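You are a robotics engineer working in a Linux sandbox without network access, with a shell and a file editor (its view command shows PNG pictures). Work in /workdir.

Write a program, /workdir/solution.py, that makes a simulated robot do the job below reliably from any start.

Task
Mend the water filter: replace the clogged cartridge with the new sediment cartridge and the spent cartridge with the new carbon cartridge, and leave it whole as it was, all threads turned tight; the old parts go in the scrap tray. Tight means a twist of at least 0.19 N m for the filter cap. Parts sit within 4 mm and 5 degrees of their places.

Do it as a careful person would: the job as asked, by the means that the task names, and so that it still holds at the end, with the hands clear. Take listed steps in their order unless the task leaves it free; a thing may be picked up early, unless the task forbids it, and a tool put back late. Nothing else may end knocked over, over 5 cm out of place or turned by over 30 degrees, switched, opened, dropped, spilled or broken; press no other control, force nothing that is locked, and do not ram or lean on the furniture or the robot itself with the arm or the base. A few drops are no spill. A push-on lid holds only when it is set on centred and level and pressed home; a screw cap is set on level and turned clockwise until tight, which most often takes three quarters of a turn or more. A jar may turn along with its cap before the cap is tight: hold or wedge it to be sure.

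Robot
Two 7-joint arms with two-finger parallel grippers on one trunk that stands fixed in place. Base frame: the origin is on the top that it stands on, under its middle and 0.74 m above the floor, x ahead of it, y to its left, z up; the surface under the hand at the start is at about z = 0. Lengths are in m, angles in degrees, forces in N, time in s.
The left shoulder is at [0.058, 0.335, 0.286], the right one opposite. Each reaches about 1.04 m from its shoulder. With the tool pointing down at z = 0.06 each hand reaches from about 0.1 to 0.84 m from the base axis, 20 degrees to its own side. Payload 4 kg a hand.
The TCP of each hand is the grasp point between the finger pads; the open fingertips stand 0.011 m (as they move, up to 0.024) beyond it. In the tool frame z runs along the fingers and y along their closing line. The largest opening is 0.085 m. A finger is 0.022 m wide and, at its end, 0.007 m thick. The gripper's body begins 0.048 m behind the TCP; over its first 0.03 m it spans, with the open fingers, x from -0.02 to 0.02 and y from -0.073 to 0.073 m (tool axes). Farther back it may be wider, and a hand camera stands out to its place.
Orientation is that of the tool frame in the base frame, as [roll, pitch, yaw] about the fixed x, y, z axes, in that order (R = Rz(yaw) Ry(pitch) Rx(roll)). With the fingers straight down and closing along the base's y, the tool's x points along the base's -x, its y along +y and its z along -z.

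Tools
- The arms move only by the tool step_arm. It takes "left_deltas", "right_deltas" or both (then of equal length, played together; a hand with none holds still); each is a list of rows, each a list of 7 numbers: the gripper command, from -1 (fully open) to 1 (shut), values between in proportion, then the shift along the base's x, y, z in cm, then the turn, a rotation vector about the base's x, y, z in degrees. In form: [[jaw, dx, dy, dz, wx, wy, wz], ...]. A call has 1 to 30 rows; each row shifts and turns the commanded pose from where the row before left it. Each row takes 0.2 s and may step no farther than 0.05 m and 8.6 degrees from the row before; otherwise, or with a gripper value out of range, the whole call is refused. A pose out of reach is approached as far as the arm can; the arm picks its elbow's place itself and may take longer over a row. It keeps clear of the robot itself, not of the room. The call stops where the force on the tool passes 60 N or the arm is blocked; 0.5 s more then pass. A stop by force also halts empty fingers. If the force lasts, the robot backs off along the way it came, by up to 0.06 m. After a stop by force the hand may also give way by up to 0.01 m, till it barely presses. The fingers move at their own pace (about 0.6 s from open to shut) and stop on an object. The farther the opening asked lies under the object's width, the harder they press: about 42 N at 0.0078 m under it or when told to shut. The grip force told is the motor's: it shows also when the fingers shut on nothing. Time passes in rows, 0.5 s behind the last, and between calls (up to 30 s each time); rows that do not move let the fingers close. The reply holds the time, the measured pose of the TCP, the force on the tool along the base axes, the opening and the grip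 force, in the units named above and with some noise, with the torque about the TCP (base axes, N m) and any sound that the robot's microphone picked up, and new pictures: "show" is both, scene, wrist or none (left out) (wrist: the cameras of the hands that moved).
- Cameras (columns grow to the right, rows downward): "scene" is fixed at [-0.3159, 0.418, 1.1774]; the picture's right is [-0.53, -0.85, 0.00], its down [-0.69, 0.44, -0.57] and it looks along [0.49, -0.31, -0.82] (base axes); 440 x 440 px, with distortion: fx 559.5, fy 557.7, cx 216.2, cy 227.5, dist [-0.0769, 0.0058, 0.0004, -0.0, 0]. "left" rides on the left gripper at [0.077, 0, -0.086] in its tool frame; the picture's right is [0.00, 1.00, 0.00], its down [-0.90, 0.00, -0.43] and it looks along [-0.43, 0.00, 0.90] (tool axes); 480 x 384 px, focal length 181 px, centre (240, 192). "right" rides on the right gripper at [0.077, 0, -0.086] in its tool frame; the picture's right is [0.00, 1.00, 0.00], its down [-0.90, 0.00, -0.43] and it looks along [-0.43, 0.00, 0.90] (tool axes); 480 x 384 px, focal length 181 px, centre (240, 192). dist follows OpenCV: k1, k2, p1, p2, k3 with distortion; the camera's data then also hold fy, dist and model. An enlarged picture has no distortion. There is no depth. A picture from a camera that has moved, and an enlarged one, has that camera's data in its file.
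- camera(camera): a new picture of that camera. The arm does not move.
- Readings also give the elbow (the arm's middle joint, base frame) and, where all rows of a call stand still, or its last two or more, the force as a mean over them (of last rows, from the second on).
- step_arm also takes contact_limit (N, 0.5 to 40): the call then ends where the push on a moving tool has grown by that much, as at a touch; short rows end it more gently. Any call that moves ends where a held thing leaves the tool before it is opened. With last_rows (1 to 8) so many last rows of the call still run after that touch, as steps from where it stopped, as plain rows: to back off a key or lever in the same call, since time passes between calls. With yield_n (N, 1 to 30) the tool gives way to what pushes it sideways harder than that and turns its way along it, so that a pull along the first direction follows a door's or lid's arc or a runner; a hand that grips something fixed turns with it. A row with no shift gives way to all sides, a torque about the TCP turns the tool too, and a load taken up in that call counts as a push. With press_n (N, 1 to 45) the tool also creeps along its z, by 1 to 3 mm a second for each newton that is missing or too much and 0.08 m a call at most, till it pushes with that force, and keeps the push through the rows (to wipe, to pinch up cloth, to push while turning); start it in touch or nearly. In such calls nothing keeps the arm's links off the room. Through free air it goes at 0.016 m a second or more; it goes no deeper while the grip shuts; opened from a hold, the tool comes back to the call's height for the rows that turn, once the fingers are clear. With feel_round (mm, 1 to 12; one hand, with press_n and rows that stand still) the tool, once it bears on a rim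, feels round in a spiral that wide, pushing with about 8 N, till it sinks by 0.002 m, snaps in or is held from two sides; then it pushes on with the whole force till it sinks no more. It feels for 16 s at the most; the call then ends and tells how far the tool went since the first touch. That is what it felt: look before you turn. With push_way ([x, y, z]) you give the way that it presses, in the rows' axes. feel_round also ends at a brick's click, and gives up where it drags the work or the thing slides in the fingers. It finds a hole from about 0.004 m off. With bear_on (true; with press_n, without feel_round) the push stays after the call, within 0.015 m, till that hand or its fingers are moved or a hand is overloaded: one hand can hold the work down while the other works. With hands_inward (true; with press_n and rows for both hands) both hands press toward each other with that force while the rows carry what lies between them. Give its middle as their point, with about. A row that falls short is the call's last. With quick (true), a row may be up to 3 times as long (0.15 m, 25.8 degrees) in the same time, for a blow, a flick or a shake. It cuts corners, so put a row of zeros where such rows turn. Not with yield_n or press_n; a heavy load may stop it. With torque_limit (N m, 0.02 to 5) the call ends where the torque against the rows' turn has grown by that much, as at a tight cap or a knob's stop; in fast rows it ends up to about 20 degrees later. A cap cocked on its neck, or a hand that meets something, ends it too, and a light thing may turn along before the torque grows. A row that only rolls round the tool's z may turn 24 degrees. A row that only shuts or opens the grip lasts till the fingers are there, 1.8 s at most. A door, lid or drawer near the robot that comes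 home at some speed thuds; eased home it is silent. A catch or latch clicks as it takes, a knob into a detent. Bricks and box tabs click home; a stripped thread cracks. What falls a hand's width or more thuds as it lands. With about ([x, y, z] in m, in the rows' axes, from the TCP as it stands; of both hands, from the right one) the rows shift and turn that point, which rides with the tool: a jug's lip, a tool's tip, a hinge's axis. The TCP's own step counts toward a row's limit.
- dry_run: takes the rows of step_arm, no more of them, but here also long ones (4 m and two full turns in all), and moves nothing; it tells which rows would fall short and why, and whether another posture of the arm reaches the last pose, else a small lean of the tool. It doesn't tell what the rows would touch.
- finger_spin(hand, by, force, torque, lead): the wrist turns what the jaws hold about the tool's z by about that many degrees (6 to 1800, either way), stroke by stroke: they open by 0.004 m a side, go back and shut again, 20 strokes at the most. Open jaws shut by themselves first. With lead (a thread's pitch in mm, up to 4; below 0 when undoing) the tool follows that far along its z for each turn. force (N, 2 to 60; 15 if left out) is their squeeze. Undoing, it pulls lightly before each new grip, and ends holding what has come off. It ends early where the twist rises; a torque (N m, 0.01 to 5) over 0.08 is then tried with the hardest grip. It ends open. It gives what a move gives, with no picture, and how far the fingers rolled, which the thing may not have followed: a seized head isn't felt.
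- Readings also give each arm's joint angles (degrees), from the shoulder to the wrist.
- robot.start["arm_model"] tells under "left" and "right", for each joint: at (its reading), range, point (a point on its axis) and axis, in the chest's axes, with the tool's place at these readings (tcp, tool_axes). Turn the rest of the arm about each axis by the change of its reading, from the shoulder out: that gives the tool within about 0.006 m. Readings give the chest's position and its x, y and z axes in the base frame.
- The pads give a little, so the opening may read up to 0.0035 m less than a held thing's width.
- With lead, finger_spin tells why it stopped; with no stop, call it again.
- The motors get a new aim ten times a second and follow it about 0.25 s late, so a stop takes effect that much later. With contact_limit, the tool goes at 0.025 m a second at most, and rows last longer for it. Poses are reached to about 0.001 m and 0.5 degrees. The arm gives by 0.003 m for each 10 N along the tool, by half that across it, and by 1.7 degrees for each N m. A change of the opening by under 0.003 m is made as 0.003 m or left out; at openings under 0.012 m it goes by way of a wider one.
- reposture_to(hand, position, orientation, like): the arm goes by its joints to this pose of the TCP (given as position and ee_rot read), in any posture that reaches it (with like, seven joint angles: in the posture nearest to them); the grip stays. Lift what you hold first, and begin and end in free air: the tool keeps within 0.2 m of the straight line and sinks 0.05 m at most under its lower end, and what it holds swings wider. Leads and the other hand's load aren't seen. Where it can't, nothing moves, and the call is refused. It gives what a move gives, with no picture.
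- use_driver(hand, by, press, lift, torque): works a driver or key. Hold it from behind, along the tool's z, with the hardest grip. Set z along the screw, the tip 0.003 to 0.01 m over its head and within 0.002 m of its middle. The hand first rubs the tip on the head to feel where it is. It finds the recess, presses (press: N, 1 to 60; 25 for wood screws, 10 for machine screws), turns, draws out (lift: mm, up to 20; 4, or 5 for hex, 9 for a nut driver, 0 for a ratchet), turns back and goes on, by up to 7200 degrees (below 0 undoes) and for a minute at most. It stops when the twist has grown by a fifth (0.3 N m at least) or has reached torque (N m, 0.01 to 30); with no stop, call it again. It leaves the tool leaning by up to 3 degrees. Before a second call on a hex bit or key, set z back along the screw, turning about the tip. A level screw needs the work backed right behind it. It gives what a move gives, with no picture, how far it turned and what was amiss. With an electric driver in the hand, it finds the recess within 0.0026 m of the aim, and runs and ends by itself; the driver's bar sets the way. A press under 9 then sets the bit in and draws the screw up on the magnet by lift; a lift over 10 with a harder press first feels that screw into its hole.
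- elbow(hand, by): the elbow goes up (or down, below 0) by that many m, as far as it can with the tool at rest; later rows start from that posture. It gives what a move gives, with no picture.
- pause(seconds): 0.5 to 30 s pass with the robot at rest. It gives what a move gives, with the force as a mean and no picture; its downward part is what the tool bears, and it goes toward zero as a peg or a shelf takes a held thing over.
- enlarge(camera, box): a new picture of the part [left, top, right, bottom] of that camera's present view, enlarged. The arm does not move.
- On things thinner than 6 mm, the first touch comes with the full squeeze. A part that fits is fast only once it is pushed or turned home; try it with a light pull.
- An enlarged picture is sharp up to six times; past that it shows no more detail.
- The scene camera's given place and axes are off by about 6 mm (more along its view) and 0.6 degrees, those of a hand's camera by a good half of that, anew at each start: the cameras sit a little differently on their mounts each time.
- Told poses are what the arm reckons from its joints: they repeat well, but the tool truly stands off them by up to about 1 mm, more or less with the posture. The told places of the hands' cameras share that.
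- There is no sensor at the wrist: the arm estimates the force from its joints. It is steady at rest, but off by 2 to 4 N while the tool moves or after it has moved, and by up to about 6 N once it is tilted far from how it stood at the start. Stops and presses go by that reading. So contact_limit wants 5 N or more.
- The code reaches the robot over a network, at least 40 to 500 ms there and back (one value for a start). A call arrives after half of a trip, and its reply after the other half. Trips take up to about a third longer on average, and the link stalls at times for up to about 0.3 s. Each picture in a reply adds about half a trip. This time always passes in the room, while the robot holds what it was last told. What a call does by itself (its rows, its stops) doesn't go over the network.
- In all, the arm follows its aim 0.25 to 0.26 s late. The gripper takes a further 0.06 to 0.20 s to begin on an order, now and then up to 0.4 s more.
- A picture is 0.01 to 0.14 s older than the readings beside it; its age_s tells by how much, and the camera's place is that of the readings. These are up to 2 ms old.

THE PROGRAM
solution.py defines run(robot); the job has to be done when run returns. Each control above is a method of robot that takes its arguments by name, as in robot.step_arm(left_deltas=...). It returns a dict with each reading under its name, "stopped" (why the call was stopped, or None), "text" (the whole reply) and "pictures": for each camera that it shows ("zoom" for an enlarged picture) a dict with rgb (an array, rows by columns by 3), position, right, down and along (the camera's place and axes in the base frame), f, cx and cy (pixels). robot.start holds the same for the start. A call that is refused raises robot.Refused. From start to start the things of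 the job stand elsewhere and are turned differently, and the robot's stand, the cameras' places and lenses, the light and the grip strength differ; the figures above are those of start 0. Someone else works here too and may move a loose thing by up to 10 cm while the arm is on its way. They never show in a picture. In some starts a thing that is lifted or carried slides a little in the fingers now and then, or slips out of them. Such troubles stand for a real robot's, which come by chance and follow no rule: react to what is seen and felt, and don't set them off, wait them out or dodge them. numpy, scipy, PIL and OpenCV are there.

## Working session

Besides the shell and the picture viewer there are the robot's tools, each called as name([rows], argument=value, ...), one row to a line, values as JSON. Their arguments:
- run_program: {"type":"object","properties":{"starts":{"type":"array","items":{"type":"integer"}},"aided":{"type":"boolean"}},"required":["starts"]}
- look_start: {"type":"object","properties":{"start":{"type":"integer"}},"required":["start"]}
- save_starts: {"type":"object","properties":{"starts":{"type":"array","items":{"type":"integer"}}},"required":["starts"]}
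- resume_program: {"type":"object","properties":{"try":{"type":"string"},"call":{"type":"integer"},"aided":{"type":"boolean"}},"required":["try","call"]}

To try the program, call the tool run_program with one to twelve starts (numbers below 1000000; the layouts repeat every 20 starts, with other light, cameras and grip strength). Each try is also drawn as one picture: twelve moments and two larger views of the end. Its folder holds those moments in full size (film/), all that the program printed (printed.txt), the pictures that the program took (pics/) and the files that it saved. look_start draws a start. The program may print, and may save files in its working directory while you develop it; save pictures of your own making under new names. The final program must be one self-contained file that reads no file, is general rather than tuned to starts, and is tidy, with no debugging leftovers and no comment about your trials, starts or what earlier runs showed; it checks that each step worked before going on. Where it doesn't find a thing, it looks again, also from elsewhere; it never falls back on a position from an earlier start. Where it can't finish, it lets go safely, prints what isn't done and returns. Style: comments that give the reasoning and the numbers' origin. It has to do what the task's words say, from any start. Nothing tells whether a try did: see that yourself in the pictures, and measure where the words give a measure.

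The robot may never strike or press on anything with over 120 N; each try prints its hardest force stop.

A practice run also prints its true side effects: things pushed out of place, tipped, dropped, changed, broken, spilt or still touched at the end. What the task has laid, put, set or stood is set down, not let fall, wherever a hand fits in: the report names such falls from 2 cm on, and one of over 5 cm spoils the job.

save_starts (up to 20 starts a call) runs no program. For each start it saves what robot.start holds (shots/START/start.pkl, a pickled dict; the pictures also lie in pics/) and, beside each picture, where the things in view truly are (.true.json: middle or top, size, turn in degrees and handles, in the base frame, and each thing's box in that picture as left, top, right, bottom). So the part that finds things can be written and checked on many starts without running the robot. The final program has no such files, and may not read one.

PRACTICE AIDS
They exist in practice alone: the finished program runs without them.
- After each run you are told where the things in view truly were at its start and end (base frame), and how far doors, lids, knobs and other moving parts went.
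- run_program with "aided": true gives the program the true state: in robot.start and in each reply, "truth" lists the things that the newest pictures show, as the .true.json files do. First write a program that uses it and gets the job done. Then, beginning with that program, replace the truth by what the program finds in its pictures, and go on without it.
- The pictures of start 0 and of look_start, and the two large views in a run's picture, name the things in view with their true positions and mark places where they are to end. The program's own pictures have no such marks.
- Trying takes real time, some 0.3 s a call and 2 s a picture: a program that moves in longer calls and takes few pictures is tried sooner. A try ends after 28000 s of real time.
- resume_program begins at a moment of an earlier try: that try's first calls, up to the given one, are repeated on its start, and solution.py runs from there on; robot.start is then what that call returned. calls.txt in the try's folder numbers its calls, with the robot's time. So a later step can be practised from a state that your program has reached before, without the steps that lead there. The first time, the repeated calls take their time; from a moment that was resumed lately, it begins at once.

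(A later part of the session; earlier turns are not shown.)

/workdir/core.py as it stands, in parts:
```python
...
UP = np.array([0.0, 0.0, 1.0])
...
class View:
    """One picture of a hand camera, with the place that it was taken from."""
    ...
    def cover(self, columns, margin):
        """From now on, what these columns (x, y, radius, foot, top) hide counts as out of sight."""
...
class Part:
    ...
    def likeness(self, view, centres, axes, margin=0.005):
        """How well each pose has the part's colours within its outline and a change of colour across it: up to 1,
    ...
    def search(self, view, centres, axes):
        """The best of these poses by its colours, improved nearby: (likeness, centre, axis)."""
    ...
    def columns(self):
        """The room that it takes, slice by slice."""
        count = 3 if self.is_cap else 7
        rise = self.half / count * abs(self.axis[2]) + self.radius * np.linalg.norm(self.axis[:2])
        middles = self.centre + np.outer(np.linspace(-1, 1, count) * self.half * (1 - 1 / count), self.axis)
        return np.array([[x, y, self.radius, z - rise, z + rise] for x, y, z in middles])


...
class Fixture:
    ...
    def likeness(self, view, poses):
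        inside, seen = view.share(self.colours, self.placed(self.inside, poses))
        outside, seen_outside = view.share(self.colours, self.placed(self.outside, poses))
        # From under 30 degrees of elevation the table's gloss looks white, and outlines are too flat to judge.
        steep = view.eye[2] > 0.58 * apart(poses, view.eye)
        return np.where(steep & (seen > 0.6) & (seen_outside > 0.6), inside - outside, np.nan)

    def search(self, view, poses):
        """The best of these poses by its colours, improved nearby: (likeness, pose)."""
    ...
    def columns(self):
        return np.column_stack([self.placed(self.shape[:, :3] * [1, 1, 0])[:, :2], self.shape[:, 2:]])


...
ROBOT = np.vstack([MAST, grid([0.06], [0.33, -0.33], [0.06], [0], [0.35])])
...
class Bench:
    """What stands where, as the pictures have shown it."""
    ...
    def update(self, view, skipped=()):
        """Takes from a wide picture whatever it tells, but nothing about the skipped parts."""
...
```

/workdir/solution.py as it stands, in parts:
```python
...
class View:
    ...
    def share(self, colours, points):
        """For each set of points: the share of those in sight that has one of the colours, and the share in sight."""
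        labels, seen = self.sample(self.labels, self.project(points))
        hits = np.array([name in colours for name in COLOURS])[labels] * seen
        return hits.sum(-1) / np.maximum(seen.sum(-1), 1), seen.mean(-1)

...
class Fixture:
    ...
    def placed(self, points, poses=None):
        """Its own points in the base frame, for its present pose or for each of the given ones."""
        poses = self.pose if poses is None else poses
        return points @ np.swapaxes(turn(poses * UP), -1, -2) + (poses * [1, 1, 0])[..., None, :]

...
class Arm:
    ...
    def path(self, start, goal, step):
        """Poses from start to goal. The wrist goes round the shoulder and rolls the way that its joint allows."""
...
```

run_program(starts=[130,131,132,133,134,135,136,137,138,139], aided=false)

```text
start 130: the program ran to its end; ended at 646 s after 369 calls; force stops 0; side effects: none; picture: runs/048_start130/film.png
truly, at the start (base frame, m): sediment cartridge middle [0.21, -0.026, 0.063], turned 138.0 degrees; carbon cartridge middle [0.466, 0.167, 0.063], turned -24.0 degrees; filter cap middle [0.355, -0.042, 0.146], turned -90.0 degrees; filter cap middle [0.355, -0.158, 0.146], turned -90.0 degrees; clogged cartridge middle [0.355, -0.042, 0.101], turned -90.0 degrees; spent cartridge middle [0.355, -0.158, 0.101], turned -90.0 degrees; scrap tray top [0.345, -0.39, 0.004], turned -90.0 degrees; leaflet middle [0.647, -0.034, 0.133], turned -91.0 degrees; water filter middle [0.383, -0.091, 0.068], turned -90.0 degrees; scrap tray middle [0.345, -0.39, 0.018], turned -90.0 degrees
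truly, at the end (base frame, m): sediment cartridge middle [0.354, -0.044, 0.101], turned 119.0 degrees; carbon cartridge middle [0.354, -0.159, 0.101], turned -60.0 degrees; filter cap middle [0.355, -0.159, 0.146], turned 176.0 degrees; clogged cartridge middle [0.383, -0.444, 0.067], turned -153.0 degrees; spent cartridge middle [0.393, -0.348, 0.067], turned -125.0 degrees; scrap tray top [0.345, -0.39, 0.004], turned -90.0 degrees
The filter is mended.

start 131: the program ran to its end; ended at 4922 s after 2095 calls; force stops 0; side effects: none; picture: runs/048_start131/film.png
truly, at the start (base frame, m): sediment cartridge middle [0.424, 0.225, 0.063], turned -40.0 degrees; carbon cartridge middle [0.254, 0.234, 0.063], turned 154.0 degrees; filter cap middle [0.355, 0.058, 0.146], turned -90.0 degrees; filter cap middle [0.355, -0.058, 0.146], turned -90.0 degrees; clogged cartridge middle [0.355, 0.058, 0.101], turned -90.0 degrees; spent cartridge middle [0.355, -0.058, 0.101], turned -90.0 degrees; scrap tray top [0.345, -0.29, 0.004], turned -90.0 degrees; water filter middle [0.383, 0.009, 0.068], turned -90.0 degrees; leaflet middle [0.659, 0.063, 0.133], turned -92.0 degrees; scrap tray middle [0.345, -0.29, 0.018], turned -90.0 degrees
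truly, at the end (base frame, m): sediment cartridge middle [0.424, 0.225, 0.063], turned -40.0 degrees; carbon cartridge middle [0.254, 0.234, 0.063], turned 154.0 degrees; filter cap middle [0.355, 0.058, 0.146], turned -90.0 degrees; filter cap middle [0.355, -0.058, 0.146], turned -90.0 degrees; clogged cartridge middle [0.355, 0.058, 0.101], turned -90.0 degrees; spent cartridge middle [0.355, -0.058, 0.101], turned -90.0 degrees; scrap tray top [0.345, -0.29, 0.004], turned -90.0 degrees
Trying to find the things: the filter is not to be seen.
Trying to find the things: the filter is not to be seen.
Trying to find the things: the filter is not to be seen.
Trying to find the things: the filter is not to be seen.
Trying to find the things: the filter is not to be seen.
Trying to find the things: the filter is not to be seen.
Trying to find the things: the filter is not to be seen.
Trying to find the things: the filter is not to be seen.
Trying to find the things: the filter is not to be seen.
Trying to find the things: the filter is not to be seen.
Not done: find the things, calibrate the right camera, calibrate the left camera, measure the sediment cartridge, measure the carbon cartridge, take off the first cap, take off the second cap, tell the old cartridges apart, scrap the clogged cartridge, scrap the spent cartridge, put in the sediment cartridge, put in the carbon cartridge, screw on the first cap, screw on the second cap, check the scrap tray, take the hands away.

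start 132: the program ran to its end; ended at 714 s after 379 calls; force stops 0; side effects: none; picture: runs/048_start132/film.png
truly, at the start (base frame, m): sediment cartridge middle [0.087, 0.223, 0.063], turned -79.0 degrees; carbon cartridge middle [0.352, 0.245, 0.063], turned 42.0 degrees; filter cap middle [0.305, 0.108, 0.146], turned -90.0 degrees; filter cap middle [0.305, -0.008, 0.146], turned -90.0 degrees; clogged cartridge middle [0.305, 0.108, 0.101], turned -90.0 degrees; spent cartridge middle [0.305, -0.008, 0.101], turned -90.0 degrees; scrap tray top [0.295, -0.24, 0.004], turned -90.0 degrees; leaflet middle [0.562, 0.109, 0.133], turned -100.0 degrees; water filter middle [0.333, 0.059, 0.068], turned -90.0 degrees; scrap tray middle [0.295, -0.24, 0.018], turned -90.0 degrees
truly, at the end (base frame, m): sediment cartridge middle [0.305, 0.106, 0.101], turned -52.0 degrees; carbon cartridge middle [0.305, -0.008, 0.101], turned 4.0 degrees; filter cap middle [0.305, 0.108, 0.146], turned 175.0 degrees; filter cap middle [0.305, -0.008, 0.146], turned -179.0 degrees; clogged cartridge middle [0.339, -0.279, 0.067], turned -139.0 degrees; spent cartridge middle [0.337, -0.189, 0.067], turned -115.0 degrees
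Trying to put in the sediment cartridge: the sediment cartridge slipped out of the fingers.
The filter is mended.

start 133: the program ran to its end; ended at 616 s after 367 calls; force stops 0; side effects: none; picture: runs/048_start133/film.png
truly, at the start (base frame, m): sediment cartridge middle [0.222, 0.069, 0.063], turned -132.0 degrees; carbon cartridge middle [0.393, 0.255, 0.063], turned 67.0 degrees; filter cap middle [0.355, 0.058, 0.146], turned -90.0 degrees; filter cap middle [0.355, -0.058, 0.146], turned -90.0 degrees; clogged cartridge middle [0.355, 0.058, 0.101], turned -90.0 degrees; spent cartridge middle [0.355, -0.058, 0.101], turned -90.0 degrees; scrap tray top [0.345, -0.29, 0.004], turned -90.0 degrees; leaflet middle [0.631, -0.082, 0.133], turned -82.0 degrees; scrap tray middle [0.345, -0.29, 0.018], turned -90.0 degrees; water filter middle [0.383, 0.009, 0.068], turned -90.0 degrees
truly, at the end (base frame, m): sediment cartridge middle [0.354, 0.059, 0.101], turned -146.0 degrees; carbon cartridge middle [0.355, -0.058, 0.101], turned 27.0 degrees; filter cap middle [0.354, 0.058, 0.146], turned 177.0 degrees; filter cap middle [0.354, -0.058, 0.146], turned 180.0 degrees; clogged cartridge middle [0.393, -0.336, 0.067], turned -143.0 degrees; spent cartridge middle [0.391, -0.245, 0.067], turned -117.0 degrees; scrap tray top [0.345, -0.29, 0.004], turned -90.0 degrees
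The filter is mended.

start 134: the program ran to its end; ended at 657 s after 385 calls; force stops 0; side effects: none; picture: runs/048_start134/film.png
truly, at the start (base frame, m): sediment cartridge middle [0.45, 0.128, 0.063], turned -104.0 degrees; carbon cartridge middle [0.062, 0.133, 0.063], turned 56.0 degrees; filter cap middle [0.305, 0.008, 0.146], turned -90.0 degrees; filter cap middle [0.305, -0.108, 0.146], turned -90.0 degrees; clogged cartridge middle [0.305, 0.008, 0.101], turned -90.0 degrees; spent cartridge middle [0.305, -0.108, 0.101], turned -90.0 degrees; scrap tray top [0.295, -0.34, 0.004], turned -90.0 degrees; water filter middle [0.333, -0.041, 0.068], turned -90.0 degrees; leaflet middle [0.586, -0.156, 0.133], turned -98.0 degrees; scrap tray middle [0.295, -0.34, 0.018], turned -90.0 degrees
truly, at the end (base frame, m): sediment cartridge middle [0.307, 0.008, 0.101], turned -101.0 degrees; carbon cartridge middle [0.303, -0.109, 0.101], turned 27.0 degrees; filter cap middle [0.306, 0.008, 0.146], turned 151.0 degrees; filter cap middle [0.302, -0.108, 0.146], turned 178.0 degrees; clogged cartridge middle [0.34, -0.38, 0.067], turned -154.0 degrees; spent cartridge middle [0.338, -0.291, 0.067], turned -144.0 degrees; scrap tray top [0.295, -0.34, 0.004], turned -90.0 degrees
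Trying to scrap the spent cartridge: the fingers met something on their way to the spent cartridge.
The filter is mended.

start 135: the program ran to its end; ended at 680 s after 376 calls; force stops 0; side effects: none; picture: runs/048_start135/film.png
truly, at the start (base frame, m): sediment cartridge middle [0.206, 0.263, 0.063], turned -102.0 degrees; carbon cartridge middle [0.175, 0.08, 0.063], turned -117.0 degrees; filter cap middle [0.305, 0.108, 0.146], turned -90.0 degrees; filter cap middle [0.305, -0.008, 0.146], turned -90.0 degrees; clogged cartridge middle [0.305, 0.108, 0.101], turned -90.0 degrees; spent cartridge middle [0.305, -0.008, 0.101], turned -90.0 degrees; scrap tray top [0.295, -0.24, 0.004], turned -90.0 degrees; leaflet middle [0.551, 0.076, 0.133], turned -86.0 degrees; water filter middle [0.333, 0.059, 0.068], turned -90.0 degrees; scrap tray middle [0.295, -0.24, 0.018], turned -90.0 degrees
truly, at the end (base frame, m): sediment cartridge middle [0.303, 0.107, 0.101], turned -118.0 degrees; carbon cartridge middle [0.303, -0.009, 0.101], turned -107.0 degrees; filter cap middle [0.303, 0.108, 0.146], turned 157.0 degrees; filter cap middle [0.303, -0.008, 0.146], turned -178.0 degrees; clogged cartridge middle [0.342, -0.197, 0.067], turned -109.0 degrees; spent cartridge middle [0.341, -0.286, 0.067], turned -134.0 degrees; scrap tray top [0.295, -0.24, 0.004], turned -90.0 degrees
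The filter is mended.

start 136: the program ran to its end; ended at 741 s after 451 calls; force stops 0; side effects: none; picture: runs/048_start136/film.png
truly, at the start (base frame, m): sediment cartridge middle [0.31, 0.449, 0.063], turned 129.0 degrees; carbon cartridge middle [0.273, 0.315, 0.063], turned -23.0 degrees; filter cap middle [0.305, 0.108, 0.146], turned -90.0 degrees; filter cap middle [0.305, -0.008, 0.146], turned -90.0 degrees; clogged cartridge middle [0.305, 0.108, 0.101], turned -90.0 degrees; spent cartridge middle [0.305, -0.008, 0.101], turned -90.0 degrees; scrap tray top [0.295, -0.24, 0.004], turned -90.0 degrees; water filter middle [0.333, 0.059, 0.068], turned -90.0 degrees; leaflet middle [0.563, 0.116, 0.133], turned -97.0 degrees; scrap tray middle [0.295, -0.24, 0.018], turned -90.0 degrees
truly, at the end (base frame, m): sediment cartridge middle [0.305, 0.107, 0.101], turned 62.0 degrees; carbon cartridge middle [0.305, -0.008, 0.101], turned 32.0 degrees; filter cap middle [0.304, 0.108, 0.146], turned 174.0 degrees; filter cap middle [0.305, -0.008, 0.146], turned -177.0 degrees; clogged cartridge middle [0.336, -0.29, 0.067], turned -139.0 degrees; spent cartridge middle [0.335, -0.2, 0.067], turned -118.0 degrees; scrap tray top [0.295, -0.24, 0.004], turned -90.0 degrees
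Trying to put in the carbon cartridge: the carbon cartridge slipped out of the fingers.
Trying to put in the carbon cartridge: the carbon cartridge slipped out of the fingers.
Trying to put in the carbon cartridge: the fingers met something on their way to the carbon cartridge.
The filter is mended.

start 137: the program ran to its end; ended at 670 s after 382 calls; force stops 0; side effects: none; picture: runs/048_start137/film.png
truly, at the start (base frame, m): sediment cartridge middle [0.183, 0.26, 0.063], turned 72.0 degrees; carbon cartridge middle [0.147, 0.102, 0.063], turned 160.0 degrees; filter cap middle [0.305, 0.108, 0.146], turned -90.0 degrees; filter cap middle [0.305, -0.008, 0.146], turned -90.0 degrees; clogged cartridge middle [0.305, 0.108, 0.101], turned -90.0 degrees; spent cartridge middle [0.305, -0.008, 0.101], turned -90.0 degrees; scrap tray top [0.295, -0.24, 0.004], turned -90.0 degrees; water filter middle [0.333, 0.059, 0.068], turned -90.0 degrees; leaflet middle [0.612, 0.023, 0.133], turned -91.0 degrees; scrap tray middle [0.295, -0.24, 0.018], turned -90.0 degrees
truly, at the end (base frame, m): sediment cartridge middle [0.306, 0.108, 0.101], turned 59.0 degrees; carbon cartridge middle [0.306, -0.008, 0.101], turned 175.0 degrees; filter cap middle [0.304, 0.107, 0.146], turned 174.0 degrees; filter cap middle [0.304, -0.009, 0.146], turned -178.0 degrees; clogged cartridge middle [0.343, -0.281, 0.067], turned -139.0 degrees; spent cartridge middle [0.343, -0.191, 0.067], turned -119.0 degrees; scrap tray top [0.295, -0.24, 0.004], turned -90.0 degrees
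The filter is mended.

start 138: the program ran to its end; ended at 682 s after 381 calls; force stops 0; side effects: none; picture: runs/048_start138/film.png
truly, at the start (base frame, m): sediment cartridge middle [0.231, 0.421, 0.063], turned 142.0 degrees; carbon cartridge middle [0.28, 0.289, 0.063], turned 15.0 degrees; filter cap middle [0.255, 0.158, 0.146], turned -90.0 degrees; filter cap middle [0.255, 0.042, 0.146], turned -90.0 degrees; clogged cartridge middle [0.255, 0.158, 0.101], turned -90.0 degrees; spent cartridge middle [0.255, 0.042, 0.101], turned -90.0 degrees; scrap tray top [0.245, -0.19, 0.004], turned -90.0 degrees; leaflet middle [0.482, -0.003, 0.133], turned -90.0 degrees; water filter middle [0.283, 0.109, 0.068], turned -90.0 degrees; scrap tray middle [0.245, -0.19, 0.018], turned -90.0 degrees
truly, at the end (base frame, m): sediment cartridge middle [0.254, 0.159, 0.101], turned 74.0 degrees; carbon cartridge middle [0.254, 0.042, 0.101], turned -28.0 degrees; filter cap middle [0.255, 0.158, 0.146], turned 177.0 degrees; filter cap middle [0.255, 0.042, 0.146], turned 178.0 degrees; clogged cartridge middle [0.293, -0.142, 0.067], turned -112.0 degrees; spent cartridge middle [0.294, -0.234, 0.067], turned -129.0 degrees; scrap tray top [0.245, -0.19, 0.004], turned -90.0 degrees
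The filter is mended.

start 139: the program ran to its end; ended at 672 s after 365 calls; force stops 0; side effects: none; picture: runs/048_start139/film.png
truly, at the start (base frame, m): sediment cartridge middle [0.321, 0.14, 0.063], turned -114.0 degrees; carbon cartridge middle [0.178, 0.143, 0.063], turned 37.0 degrees; filter cap middle [0.355, -0.042, 0.146], turned -90.0 degrees; filter cap middle [0.355, -0.158, 0.146], turned -90.0 degrees; clogged cartridge middle [0.355, -0.042, 0.101], turned -90.0 degrees; spent cartridge middle [0.355, -0.158, 0.101], turned -90.0 degrees; scrap tray top [0.345, -0.39, 0.004], turned -90.0 degrees; water filter middle [0.383, -0.091, 0.068], turned -90.0 degrees; leaflet middle [0.654, -0.061, 0.133], turned -91.0 degrees; scrap tray middle [0.345, -0.39, 0.018], turned -90.0 degrees
truly, at the end (base frame, m): sediment cartridge middle [0.355, -0.043, 0.101], turned -130.0 degrees; carbon cartridge middle [0.354, -0.159, 0.101], turned -9.0 degrees; filter cap middle [0.355, -0.043, 0.146], turned 141.0 degrees; filter cap middle [0.355, -0.159, 0.146], turned 177.0 degrees; clogged cartridge middle [0.385, -0.447, 0.067], turned -153.0 degrees; spent cartridge middle [0.389, -0.346, 0.067], turned -123.0 degrees; scrap tray top [0.345, -0.39, 0.004], turned -90.0 degrees
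The filter is mended.
```

```bash
cd /workdir; cmp solution.py dev/final_047.py; ls runs/048_start131/pics | grep png | head -20 | tr '\n' ' '; ls runs/048_start131/pics | grep -c png; python3 -c "
from PIL import Image, ImageDraw
import glob,os
fs=[f for f in sorted(glob.glob('runs/048_start131/pics/*.png')) if 'scene' not in f][:12]
W=480;H=384
o=Image.new('RGB',(W*4,H*3))
for i,f in enumerate(fs):
    m=Image.open(f).convert('RGB'); m.thumbnail((W,H)); ImageDraw.Draw(m).text((4,4),os.path.basename(f),fill='yellow'); o.paste(m,((i%4)*W,(i//4)*H))
o.save('dev/m131.png')
"
```

```text
000_left.png 000_right.png 000_scene.png 011_left.png 017_right.png 022_left.png 029_right.png 034_left.png 039_right.png 042_right.png 047_left.png 052_right.png 057_left.png 063_right.png 068_left.png 073_right.png 078_left.png 083_right.png 086_right.png 091_left.png 543
```

View /workdir/dev/m131.png

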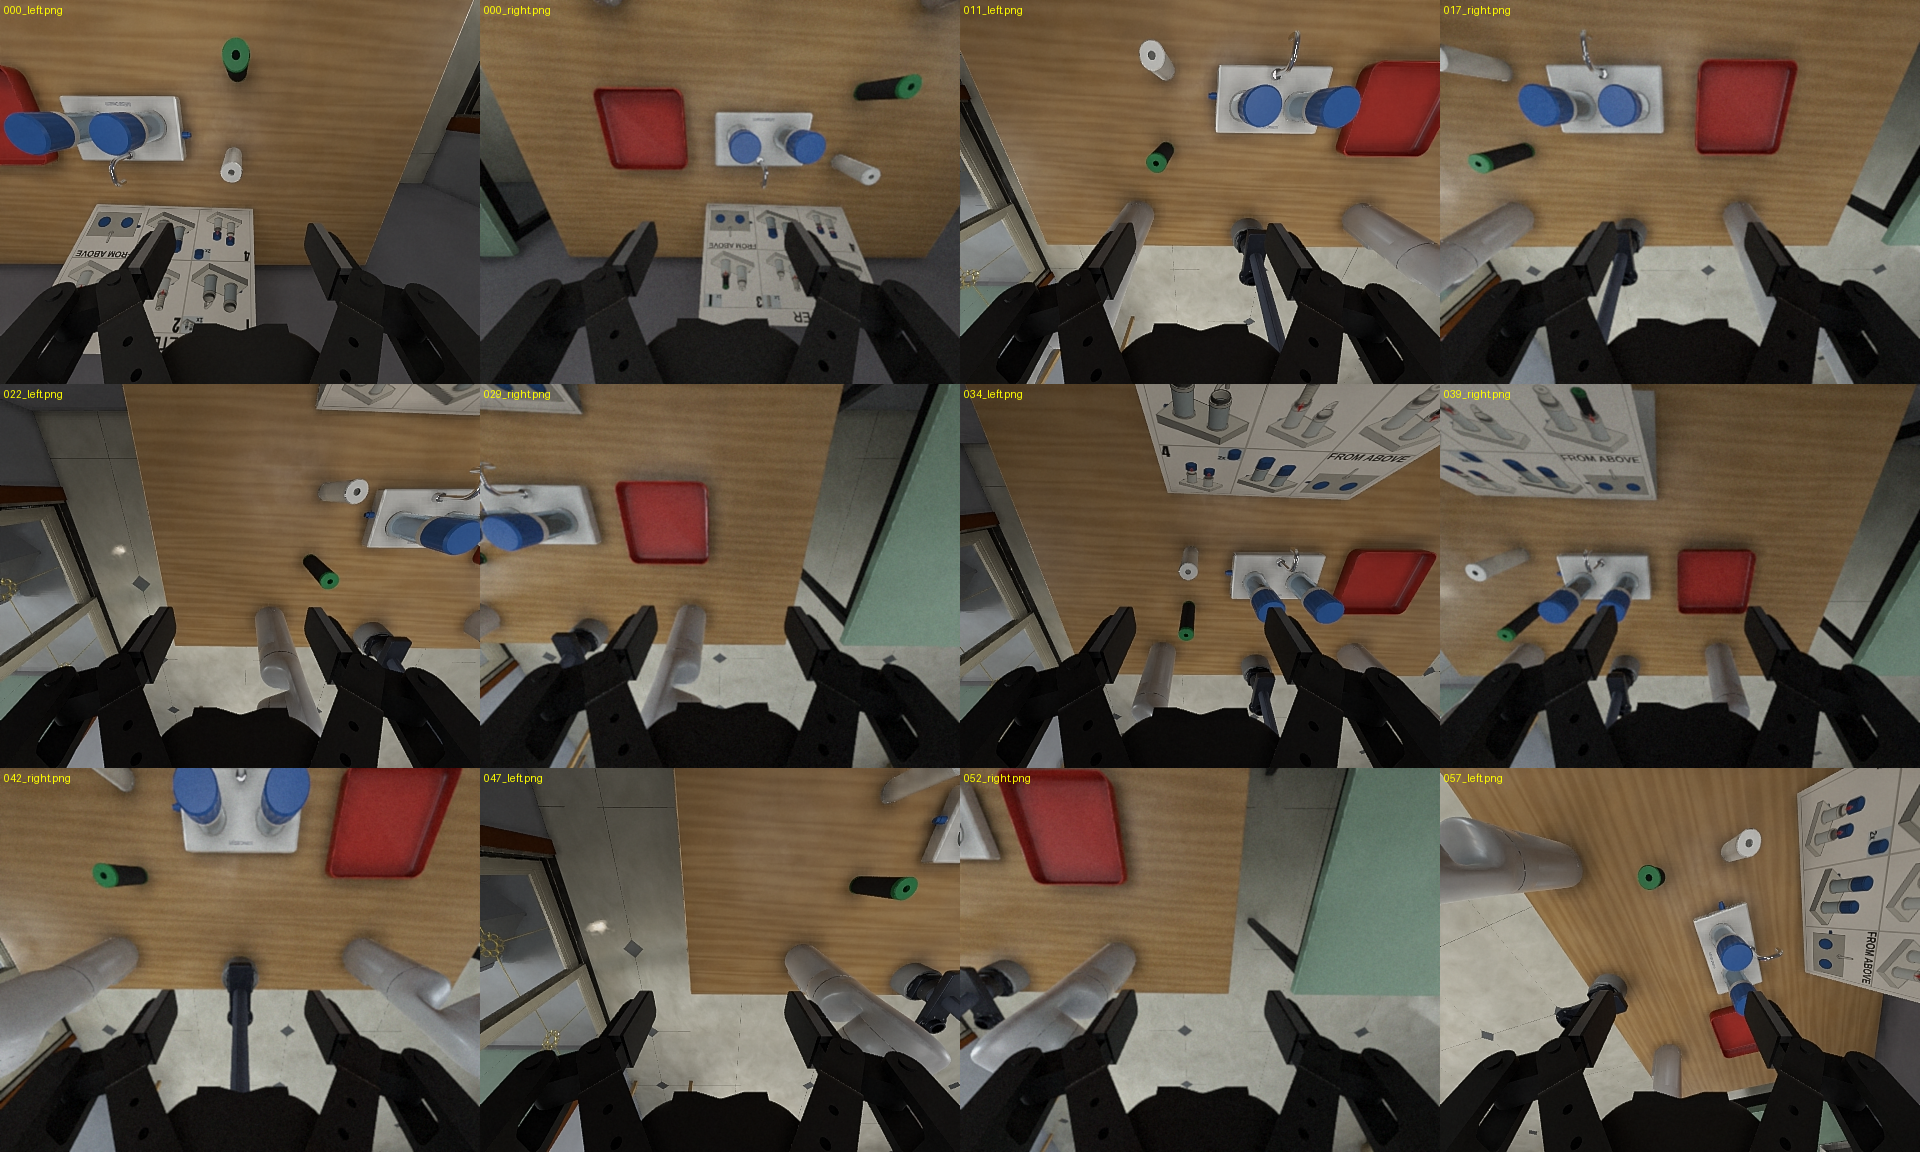

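```bash
cd /workdir && sed -n 443,492p solution.py && sed -n 828,972p solution.py
```

```text
    def search(self, view, poses):
        """The best of these poses by its colours, improved nearby: (likeness, pose)."""
        likely = view.share(self.colours, self.placed(self.inside[::5], poses))[0] > 0.5
        if not likely.any():
            return 0, poses[0]
        pose = poses[likely][np.nan_to_num(self.likeness(view, poses[likely])).argmax()]
        poses = pose + grid(span(0.024, 0.003), span(0.024, 0.003), span(8, 2))
        scores = np.nan_to_num(self.likeness(view, poses))
        return scores.max(), poses[scores >= scores.max() - 0.02].mean(0)

    def columns(self):
        return np.column_stack([self.placed(self.shape[:, :3] * [1, 1, 0])[:, :2], self.shape[:, 2:]])


def slab(half, top):
    """Columns that fill a rectangle."""
    return grid(span(half[0] - 0.01, 0.02), span(half[1] - 0.01, 0.02), [0.014], [0], [top])


def make_filter():
    """Its origin lies between the housings; x points to the tap and y to the inlet."""
    ahead = np.array([PLATE_AHEAD, 0, 0])
    housings = grid([0], HOUSINGS[:, 1], [COLLAR_RADIUS], [0], [NECK_TOP])
    tap = grid([0.056, 0.075, 0.095, 0.112], [0], [0.012], [0], [0.115])
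    inlet = [[PLATE_AHEAD, 0.125, 0.012, 0, 0.025]]
    shape = np.vstack([slab(PLATE_HALF, PLATE_TOP) + [*ahead, 0, 0], housings, tap, inlet])
    return Fixture('filter', ('white', 'blue'), shape, border(PLATE_HALF - 0.008, PLATE_TOP) + ahead,
                   border(PLATE_HALF + 0.016, PLATE_TOP / 2) + ahead, range(-90, 90, 10))


def make_tray():
    rim = np.array([[x, y, 0.008, 0, TRAY_RIM] for x, y, _ in border(TRAY_HALF - 0.003, 0)])
    return Fixture('tray', ('red',), rim, border(TRAY_HALF - 0.010, TRAY_RIM), border(TRAY_HALF + 0.016, TRAY_RIM / 2),
                   range(-40, 50, 10))


def make_leaflet():
    """It faces along its own -x and leans back from its foot."""
    def face(depths, ys):
        return np.array([[depth - LEAFLET_HALF[0], y, max(0, depth) * LEAFLET_SLOPE] for depth, y in grid(depths, ys)])
    shape = slab(LEAFLET_HALF, 0)
    shape[:, 4] = np.minimum((shape[:, 0] + LEAFLET_HALF[0] + 0.01) * LEAFLET_SLOPE, LEAFLET_TOP)
    depths, width = np.linspace(0.01, 0.09, 8), LEAFLET_HALF[1]
    inside = np.vstack([face([0.01], span(width - 0.01, 0.02)), face(depths, [0.01 - width, width - 0.01])])
    outside = np.vstack([face([-0.012], span(width, 0.02)), face(depths, [-0.015 - width, width + 0.015])])
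    return Fixture('leaflet', ('white',), shape, inside, outside, range(-60, 70, 10))


# -------------------------------------------------------------------------------------------------------------- arms
                      key=lambda it: apart(it.centre, part.centre))

    def in_tray(self, points):
        return self.tray.within(points, TRAY_HALF - 0.015)

    def on_plate(self, points):
        return self.filter.within(points, PLATE_HALF, PLATE_AHEAD)

    def restings(self, part, places):
        """The poses in which a part may rest at these places, as (centres, axes): standing, and lying."""
        heights = TRAY_FLOOR * self.in_tray(places) + PLATE_TOP * self.on_plate(places)
        grounds = np.column_stack([places[:, :2], heights])
        ways = turn(np.outer(range(0, 180, 15), UP)) @ [1.0, 0, 0]
        return [(grounds + part.half * UP, UP),
                (np.repeat(grounds + part.radius * UP, len(ways), 0), np.tile(ways, (len(places), 1)))]

    def columns(self, without=None):
        """The room that the known things take, the robot aside."""
        things = self.fixtures + [part for part in self.parts if part.housing is None or not self.filter.lost]
        return np.vstack([np.empty((0, 5))] + [it.columns() for it in things if not it.lost and it is not without])

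    def free_places(self, part, near):
        """Places on bare table where a hand has room round the part, the nearest first."""
        places = self.cells[self.bare & (self.cells[:, 0] > 0.17) & (apart(self.cells[:, None], ROBOT).min(1) > 0.2)]
        places = places[np.argsort(apart(places, near))]
        # Besides the room for the fingers, 5 cm to anything that is not wood keeps it off the table's edge.
        places = places[apart(places[:, None], self.cells[~self.bare]).min(1) > 0.05]
        spheres = np.column_stack([places, np.full(len(places), part.radius)])
        return places[gaps(spheres, np.vstack([self.columns(part), ROBOT])) > 0.06]

    def tray_places(self):
        """Toward the tray's corners, which leaves the hand room for a second cartridge."""
        return self.tray.placed(np.vstack([grid([out, -out], [-out, out], [TRAY_FLOOR]) for out in (0.045, 0.06)]))

    def room_at_sides(self, spheres):
        """How near the spheres come to the mast, or to the wall that may stand at the table's far edge."""
        return min(gaps(spheres, MAST).min(), self.table[1, 0] - np.max(spheres[:, 0] + spheres[:, 3]))

    def update(self, view, skipped=()):
        """Takes from a wide picture whatever it tells, but nothing about the skipped parts."""
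        self.measure_table(view)
        for fixture in self.fixtures:
            view.cover(np.vstack([self.columns(fixture), ROBOT]), 0.004)
            self.track_fixture(fixture, view)
        for part in self.parts:
            # A cartridge seen through a housing must not pass for a loose one, so the filter has to be known.
            if part.housing is None and part not in skipped and not self.filter.lost:
                self.cover_others(view, part)
                self.track_part(part, view)
        view.cover(np.vstack([self.columns(), ROBOT]), 0.008)
        wood, seen = view.share(('wood',), self.cells[:, None])
        self.bare[seen > 0] = wood[seen > 0] > 0

    def measure_table(self, view):
        wooden = np.sort(self.cells[view.share(('wood',), self.cells[:, None])[0] > 0, :2], axis=0)
        if len(wooden) > 10:        # a few cells may be strays
            self.table = np.array([np.minimum(self.table[0], wooden[4]), np.maximum(self.table[1], wooden[-5])])

    def track_fixture(self, fixture, view):
        """In the right place the likeness is about 0.8 or more, and it drops by 0.3 for each centimetre."""
        present = 0 if fixture.lost else fixture.likeness(view, fixture.pose)
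        gain = 0.25 if fixture is self.filter else 0.1      # the filter's place is measured better by its housings
        if not present < 1 - gain:
            return
        places = self.cells if fixture.lost else self.cells[apart(self.cells, fixture.pose) < MOVED]
        likeness, pose = fixture.search(view, (places[:, None] + np.outer(fixture.turns, UP)).reshape(-1, 3))
        if likeness < max(present + gain, 0.65):
            return
        if fixture is not self.filter:
            fixture.pose, fixture.lost = pose, False
        elif self.is_filter(view, pose):
            self.move_filter(pose)

    def is_filter(self, view, pose):
        """Whether a white patch is the filter in a new place. A lost one is known by the caps that are on, or else by
        being near where it was."""
        feet = self.filter.placed(HOUSINGS, pose)
        if not self.filter.lost:    # glare on the table widens the patch by up to a centimetre
            return apart(feet, self.filter.placed(HOUSINGS)).max() > 0.015
        tops = [disc(at_height(feet[cap.housing], cap.centre[2] + cap.half / 2), CAP_RADIUS / 2)
                for cap in self.caps if cap.housing is not None and not cap.lost]
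        if not tops:
            return apart(pose, self.filter.pose) < MOVED
        return np.min(view.share(('blue',), np.array(tops))) > 0.7

    def cover_others(self, view, part):
        """Leaves in sight where the part may be. It can be told from the plate and the tray unless it is white."""
        columns = np.vstack([self.columns(part), ROBOT])
        view.cover(columns[(columns[:, 4] > TRAY_RIM) | ('white' in part.colours)], 0.008)

    def track_part(self, part, view):
        """In the right place the likeness is over 0.7. An old cartridge shows too little colour from above."""
        present = 0 if part.lost else part.likeness(view, part.centre, part.axis)
        if not present < (0.3 if part.measured else 0.75) or part.is_old and not part.lost:
            return
        places = table(0.008)
        places = places[np.all((places[:, :2] >= self.table[0]) & (places[:, :2] <= self.table[1]), 1)]
        if not part.lost:
            places = places[apart(places, part.centre) < MOVED]
        standing, lying = self.restings(part, places)
        found = [part.search(view, *standing)]
        if part.centre is not None and (part.lost or part.lying):
            # It may have fallen. Seen aslant, standing and lying look alike, and standing is the likelier.
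            likeness, centre, axis = part.search(view, *lying)
            found.append((likeness - 0.05, centre, axis))
        likeness, centre, axis = max(found, key=lambda result: result[0])
        if likeness > max(present + 0.15, 0.6):
            part.centre, part.axis, part.lost, part.measured = centre, axis, False, False

    def measure_mouth(self, number, zoom, held):
        """Measures an open housing past the held part. Tells whether it was there."""
        foot, reach, hidden = self.housing(number), 0.014, held.columns()
        zoom.cover(hidden, 0.0015)
        for part in self.parts:
            # A cartridge in it has far stronger edges than clear plastic. The housing is within its play.
            if part.housing == number:
                quality, centre, _ = part.fit(zoom, reach)
                if quality < FAINT_FIT:
                    return False
                foot, reach = at_height(centre, 0), BORE_RADIUS - CARTRIDGE_RADIUS
                zoom.cover(np.vstack([hidden, [*foot[:2], CARTRIDGE_RADIUS, NECK_TOP, SEATED_TOP]]), 0.0015)
        feet = foot + offsets(span(reach, 0.001), span(reach, 0.001), [0])
        quality, foot, _ = zoom.fit(mouth_outline, feet, UP, (0.002, 0.002, 0.0002))
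        if quality > FAINT_FIT:
            self.fix_housing(number, foot)
        return quality > FAINT_FIT

    def examine(self, part, wide, zoom):
        """Settles how a loose part rests: as it is thought to, or standing or lying where its colours are."""
        self.cover_others(wide, part)
        places = part.centre + offsets(span(0.06, 0.005), span(0.06, 0.005), [0])
        poses = [(part.centre, part.axis)] + [part.search(wide, *poses)[1:] for poses in self.restings(part, places)]
        if part.is_cap:
            poses += [(centre, -axis) for centre, axis in poses[1:]]
        guesses = [copy(part) for _ in poses]
        for guess, pose in zip(guesses, poses):
            guess.centre, guess.axis = pose
        (quality, *pose), guess = max(((guess.fit(zoom, 0.01), guess) for guess in guesses), key=lambda x: x[0][0])
        if quality < GOOD_FIT:
            part.lost = True
            return
        part.centre, part.axis = guess.centre, guess.axis
        part.settle(*pose)
        if part.is_cap and not part.lying:
            part.axis = -UP if part.open_upward(zoom) else UP
```

```bash
cd /workdir && cat > dev/f131.py <<'EOF'
import sys, glob, json, os, numpy as np
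sys.path.insert(0, '/workdir')
from core import *
from PIL import Image
np.set_printoptions(precision=3, suppress=True, linewidth=200)
def load(f):
    d = json.load(open(f[:-3] + 'json'))
    p = {k: np.array(v) if isinstance(v, list) else v for k, v in d.items()}
    p['rgb'] = np.array(Image.open(f).convert('RGB'))
    return p
if __name__ == '__main__':
    b = Bench()
    fs = [f for f in sorted(glob.glob('runs/048_start131/pics/*.png')) if 'scene' not in f][:10]
    true = np.array([0.355, 0.0, 0.0])
    for f in fs:
        v = View(load(f), np.zeros(6), 0.085)
        b.update(v)
        v.cover(np.vstack([b.columns(b.filter), ROBOT]), 0.004)
        fx = b.filter
        r = fx.search(v, (b.cells[:, None] + np.outer(fx.turns, UP)).reshape(-1, 3))
        print(os.path.basename(f), [(t.name, None if t.lost else t.pose) for t in b.fixtures], 'filter search', round(r[0], 2), r[1], 'at truth', fx.likeness(v, true))
EOF
python3 dev/f131.py
```

```text
000_left.png [('leaflet', array([ 0.396, -0.083,  0.5  ])), ('filter', None), ('tray', None)] filter search 0.75 [ 0.62   0.162 -5.   ] at truth nan
000_right.png [('leaflet', array([ 0.396, -0.083,  0.5  ])), ('filter', None), ('tray', None)] filter search 0.44 [  0.383  -0.67  -94.444] at truth nan
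011_left.png [('leaflet', array([ 0.396, -0.083,  0.5  ])), ('filter', None), ('tray', None)] filter search 0.65 [  0.308   0.682 -87.333] at truth nan
017_right.png [('leaflet', array([ 0.396, -0.083,  0.5  ])), ('filter', None), ('tray', None)] filter search 0.63 [  0.248  -0.666 -94.667] at truth nan
022_left.png [('leaflet', array([ 0.396, -0.083,  0.5  ])), ('filter', None), ('tray', None)] filter search 0.57 [  0.435   0.708 -87.659] at truth nan
029_right.png [('leaflet', array([ 0.396, -0.083,  0.5  ])), ('filter', None), ('tray', array([ 0.35 , -0.289, -0.125]))] filter search 0.72 [  0.337  -0.709 -88.   ] at truth nan
034_left.png [('leaflet', array([ 0.396, -0.083,  0.5  ])), ('filter', None), ('tray', array([ 0.35 , -0.289, -0.125]))] filter search 0.68 [  0.683   0.237 -84.   ] at truth nan
039_right.png [('leaflet', array([ 0.396, -0.083,  0.5  ])), ('filter', None), ('tray', array([ 0.35 , -0.289, -0.125]))] filter search 0.77 [  0.671  -0.084 -92.5  ] at truth nan
042_right.png [('leaflet', array([ 0.396, -0.083,  0.5  ])), ('filter', None), ('tray', array([ 0.35 , -0.289, -0.125]))] filter search 0.0 [ -0.   -0.7 -70. ] at truth nan
047_left.png [('leaflet', array([ 0.396, -0.083,  0.5  ])), ('filter', None), ('tray', array([ 0.35 , -0.289, -0.125]))] filter search 0.5 [ 0.328  0.701 87.   ] at truth nan
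```

```bash
cd /workdir; cat > dev/f131b.py <<'EOF'
import sys; sys.path.insert(0, 'dev')
from f131 import *
b = Bench()
fs = [f for f in sorted(glob.glob('runs/048_start131/pics/*.png')) if 'scene' not in f][:24]
false = np.array([0.396, -0.083, 0.5]); true = np.array([0.659, 0.063, -2.0])
for f in fs:
    v = View(load(f), np.zeros(6), 0.085)
    v.cover(ROBOT, 0.004)
    fx = b.leaflet
    r = fx.search(v, (b.cells[:, None] + np.outer(fx.turns, UP)).reshape(-1, 3))
    r2 = b.filter.search(v, (b.cells[:, None] + np.outer(b.filter.turns, UP)).reshape(-1, 3))
    def det(p):
        return np.round([*v.share(fx.colours, fx.placed(fx.inside, p)), *v.share(fx.colours, fx.placed(fx.outside, p))], 2)
    print(os.path.basename(f), 'leaflet', round(r[0], 2), r[1], '| false %.2f' % fx.likeness(v, false), det(false), '| true %.2f' % fx.likeness(v, true), '| filter', round(r2[0], 2), r2[1])
EOF
python3 dev/f131b.py; ls shots | wc -l; ls shots | sort -n | tr '\n' ' '; ls shots/0 shots/0/pics; grep -n "VIEWPOINTS =" -A3 solution.py; nproc
```

```text
000_left.png leaflet 0.7 [ 0.396 -0.083  0.5  ] | false 0.70 [0.78 0.73 0.07 0.73] | true nan | filter 0.93 [ 0.351 -0.006  0.   ]
000_right.png leaflet 1.0 [ 0.657  0.063 -1.378] | false 0.38 [0.41 1.   0.03 1.  ] | true 1.00 | filter 0.91 [0.356 0.004 1.6  ]
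011_left.png leaflet 0.5 [ 0.412 -0.2    8.   ] | false 0.62 [0.62 0.92 0.   0.89] | true nan | filter 0.91 [ 0.351 -0.001 -2.   ]
017_right.png leaflet 0.68 [ 0.401  0.087 -2.444] | false 0.38 [0.38 1.   0.   1.  ] | true nan | filter 0.91 [0.359 0.002 1.   ]
022_left.png leaflet 0.71 [ 0.657  0.17  -1.222] | false 0.23 [0.61 0.62 0.38 0.65] | true nan | filter 0.87 [ 0.347 -0.003 -3.6  ]
029_right.png leaflet 0.57 [ 0.46   0.054 -2.   ] | false 0.19 [0.22 0.86 0.03 0.84] | true nan | filter 0.87 [0.351 0.004 2.   ]
034_left.png leaflet 1.0 [ 0.656  0.062 -2.538] | false nan [0.41 1.   0.16 0.51] | true 0.97 | filter 0.97 [ 0.354 -0.002  2.   ]
039_right.png leaflet 1.0 [ 0.658  0.056 -1.111] | false nan [0.15 0.54 0.15 0.54] | true 0.94 | filter 1.0 [ 0.357  0.009 -3.   ]
042_right.png leaflet 0.53 [ 0.407  0.096 -3.5  ] | false 0.40 [0.4  0.95 0.   0.95] | true nan | filter 0.93 [0.359 0.001 1.111]
047_left.png leaflet 0.21 [ 0.018  0.528 50.636] | false nan [1.   0.22 0.2  0.27] | true nan | filter 0.5 [ 0.328  0.701 87.   ]
052_right.png leaflet 0.33 [ 0.017 -0.591 20.8  ] | false nan [0.19 0.57 0.   0.59] | true nan | filter 0.61 [  0.305  -0.704 -94.   ]
057_left.png leaflet 1.0 [ 0.66   0.059 -2.015] | false 0.77 [0.81 0.7  0.03 0.78] | true 1.00 | filter 1.0 [ 0.357 -0.003  1.   ]
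063_right.png leaflet 0.41 [ 0.41  -0.172  5.625] | false 0.39 [0.39 0.76 0.   0.76] | true nan | filter 1.0 [0.358 0.004 0.   ]
068_left.png leaflet 0.72 [ 0.388 -0.091 -4.   ] | false 0.50 [0.69 0.7  0.19 0.7 ] | true nan | filter 0.74 [0.613 0.171 2.   ]
073_right.png leaflet 0.32 [ 0.366 -0.716 44.   ] | false nan [0.   0.43 0.   0.46] | true nan | filter 0.83 [  0.288  -0.697 -88.   ]
078_left.png leaflet 1.0 [ 0.66   0.064 -1.972] | false 0.08 [0.4  0.95 0.32 0.92] | true 1.00 | filter 0.74 [ 0.354 -0.006  0.   ]
083_right.png leaflet 0.55 [ 0.382  0.099 24.   ] | false 0.08 [0.19 0.86 0.1  0.78] | true nan | filter 0.77 [ 0.359  0.008 -4.667]
086_right.png leaflet 0.73 [ 0.397 -0.098  0.385] | false 0.52 [0.52 0.73 0.   0.7 ] | true nan | filter 0.75 [ 0.358 -0.001 -0.4  ]
091_left.png leaflet 0.17 [-0.01   0.559 55.294] | false nan [0. 0. 0. 0.] | true nan | filter 0.37 [  0.65   0.32 -22.75]
095_right.png leaflet 0.29 [ 0.363 -0.701 58.364] | false nan [0. 0. 0. 0.] | true nan | filter 0.55 [  0.296  -0.694 -93.   ]
1000_left.png leaflet 0.19 [ 0.031  0.535 44.308] | false nan [0.71 0.19 0.2  0.27] | true nan | filter 0.45 [ 0.096  0.698 86.632]
1004_right.png leaflet 0.35 [ 0.057 -0.66  67.111] | false nan [0.19 0.57 0.   0.59] | true nan | filter 0.61 [  0.305  -0.705 -95.2  ]
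1008_left.png leaflet 0.52 [ 0.41  -0.201  6.667] | false 0.59 [0.59 0.92 0.   0.89] | true nan | filter 0.91 [ 0.355 -0.005 -1.556]
100_left.png leaflet 1.0 [ 0.655  0.068 -4.089] | false nan [0.7  0.54 0.   0.54] | true nan | filter 1.0 [0.355 0.001 0.4  ]
20
0 1 2 3 4 5 6 7 8 9 10 11 12 13 14 15 16 17 18 19 shots/0:
pics
start.pkl

shots/0/pics:
000_left.json
000_left.png
000_left.true.json
000_right.json
000_right.png
000_right.true.json
000_scene.json
000_scene.png
000_scene.true.json
978:VIEWPOINTS = [(0.28, 0.15), (0.28, -0.15), (0.35, 0.42), (0.35, -0.42), (0.5, 0.2), (0.5, -0.2), (0.18, 0.0),
979-              (0.2, 0.56), (0.2, -0.56)]
980-TURNS = [0] + [side * angle for angle in range(20, 121, 20) for side in (1, -1)]    # of the wrist, the least first
981-
2
```

save_starts(starts=[200,201,202,203,204,205,206,207,208,209,210,211,212,213,214,215,216,217,218,219])

```text
shots/200: start.pkl, pics/000_scene.true.json, pics/000_right.true.json, pics/000_left.true.json
shots/201: start.pkl, pics/000_scene.true.json, pics/000_right.true.json, pics/000_left.true.json
shots/202: start.pkl, pics/000_scene.true.json, pics/000_right.true.json, pics/000_left.true.json
shots/203: start.pkl, pics/000_scene.true.json, pics/000_right.true.json, pics/000_left.true.json
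shots/204: start.pkl, pics/000_scene.true.json, pics/000_right.true.json, pics/000_left.true.json
shots/205: start.pkl, pics/000_scene.true.json, pics/000_right.true.json, pics/000_left.true.json
shots/206: start.pkl, pics/000_scene.true.json, pics/000_right.true.json, pics/000_left.true.json
shots/207: start.pkl, pics/000_scene.true.json, pics/000_right.true.json, pics/000_left.true.json
shots/208: start.pkl, pics/000_scene.true.json, pics/000_right.true.json, pics/000_left.true.json
shots/209: start.pkl, pics/000_scene.true.json, pics/000_right.true.json, pics/000_left.true.json
shots/210: start.pkl, pics/000_scene.true.json, pics/000_right.true.json, pics/000_left.true.json
shots/211: start.pkl, pics/000_scene.true.json, pics/000_right.true.json, pics/000_left.true.json
shots/212: start.pkl, pics/000_scene.true.json, pics/000_right.true.json, pics/000_left.true.json
shots/213: start.pkl, pics/000_scene.true.json, pics/000_right.true.json, pics/000_left.true.json
shots/214: start.pkl, pics/000_scene.true.json, pics/000_right.true.json, pics/000_left.true.json
shots/215: start.pkl, pics/000_scene.true.json, pics/000_right.true.json, pics/000_left.true.json
shots/216: start.pkl, pics/000_scene.true.json, pics/000_right.true.json, pics/000_left.true.json
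shots/217: start.pkl, pics/000_scene.true.json, pics/000_right.true.json, pics/000_left.true.json
shots/218: start.pkl, pics/000_scene.true.json, pics/000_right.true.json, pics/000_left.true.json
shots/219: start.pkl, pics/000_scene.true.json, pics/000_right.true.json, pics/000_left.true.json
```

save_starts(starts=[220,221,222,223,224,225,226,227,228,229,230,231,232,233,234,235,236,237,238,239])

```text
shots/220: start.pkl, pics/000_scene.true.json, pics/000_right.true.json, pics/000_left.true.json
shots/221: start.pkl, pics/000_scene.true.json, pics/000_right.true.json, pics/000_left.true.json
shots/222: start.pkl, pics/000_scene.true.json, pics/000_right.true.json, pics/000_left.true.json
shots/223: start.pkl, pics/000_scene.true.json, pics/000_right.true.json, pics/000_left.true.json
shots/224: start.pkl, pics/000_scene.true.json, pics/000_right.true.json, pics/000_left.true.json
shots/225: start.pkl, pics/000_scene.true.json, pics/000_right.true.json, pics/000_left.true.json
shots/226: start.pkl, pics/000_scene.true.json, pics/000_right.true.json, pics/000_left.true.json
shots/227: start.pkl, pics/000_scene.true.json, pics/000_right.true.json, pics/000_left.true.json
shots/228: start.pkl, pics/000_scene.true.json, pics/000_right.true.json, pics/000_left.true.json
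shots/229: start.pkl, pics/000_scene.true.json, pics/000_right.true.json, pics/000_left.true.json
shots/230: start.pkl, pics/000_scene.true.json, pics/000_right.true.json, pics/000_left.true.json
shots/231: start.pkl, pics/000_scene.true.json, pics/000_right.true.json, pics/000_left.true.json
shots/232: start.pkl, pics/000_scene.true.json, pics/000_right.true.json, pics/000_left.true.json
shots/233: start.pkl, pics/000_scene.true.json, pics/000_right.true.json, pics/000_left.true.json
shots/234: start.pkl, pics/000_scene.true.json, pics/000_right.true.json, pics/000_left.true.json
shots/235: start.pkl, pics/000_scene.true.json, pics/000_right.true.json, pics/000_left.true.json
shots/236: start.pkl, pics/000_scene.true.json, pics/000_right.true.json, pics/000_left.true.json
shots/237: start.pkl, pics/000_scene.true.json, pics/000_right.true.json, pics/000_left.true.json
shots/238: start.pkl, pics/000_scene.true.json, pics/000_right.true.json, pics/000_left.true.json
shots/239: start.pkl, pics/000_scene.true.json, pics/000_right.true.json, pics/000_left.true.json
```

save_starts(starts=[240,241,242,243,244,245,246,247,248,249,250,251,252,253,254,255,256,257,258,259])

```text
shots/240: start.pkl, pics/000_scene.true.json, pics/000_right.true.json, pics/000_left.true.json
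shots/241: start.pkl, pics/000_scene.true.json, pics/000_right.true.json, pics/000_left.true.json
shots/242: start.pkl, pics/000_scene.true.json, pics/000_right.true.json, pics/000_left.true.json
shots/243: start.pkl, pics/000_scene.true.json, pics/000_right.true.json, pics/000_left.true.json
shots/244: start.pkl, pics/000_scene.true.json, pics/000_right.true.json, pics/000_left.true.json
shots/245: start.pkl, pics/000_scene.true.json, pics/000_right.true.json, pics/000_left.true.json
shots/246: start.pkl, pics/000_scene.true.json, pics/000_right.true.json, pics/000_left.true.json
shots/247: start.pkl, pics/000_scene.true.json, pics/000_right.true.json, pics/000_left.true.json
shots/248: start.pkl, pics/000_scene.true.json, pics/000_right.true.json, pics/000_left.true.json
shots/249: start.pkl, pics/000_scene.true.json, pics/000_right.true.json, pics/000_left.true.json
shots/250: start.pkl, pics/000_scene.true.json, pics/000_right.true.json, pics/000_left.true.json
shots/251: start.pkl, pics/000_scene.true.json, pics/000_right.true.json, pics/000_left.true.json
shots/252: start.pkl, pics/000_scene.true.json, pics/000_right.true.json, pics/000_left.true.json
shots/253: start.pkl, pics/000_scene.true.json, pics/000_right.true.json, pics/000_left.true.json
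shots/254: start.pkl, pics/000_scene.true.json, pics/000_right.true.json, pics/000_left.true.json
shots/255: start.pkl, pics/000_scene.true.json, pics/000_right.true.json, pics/000_left.true.json
shots/256: start.pkl, pics/000_scene.true.json, pics/000_right.true.json, pics/000_left.true.json
shots/257: start.pkl, pics/000_scene.true.json, pics/000_right.true.json, pics/000_left.true.json
shots/258: start.pkl, pics/000_scene.true.json, pics/000_right.true.json, pics/000_left.true.json
shots/259: start.pkl, pics/000_scene.true.json, pics/000_right.true.json, pics/000_left.true.json
```

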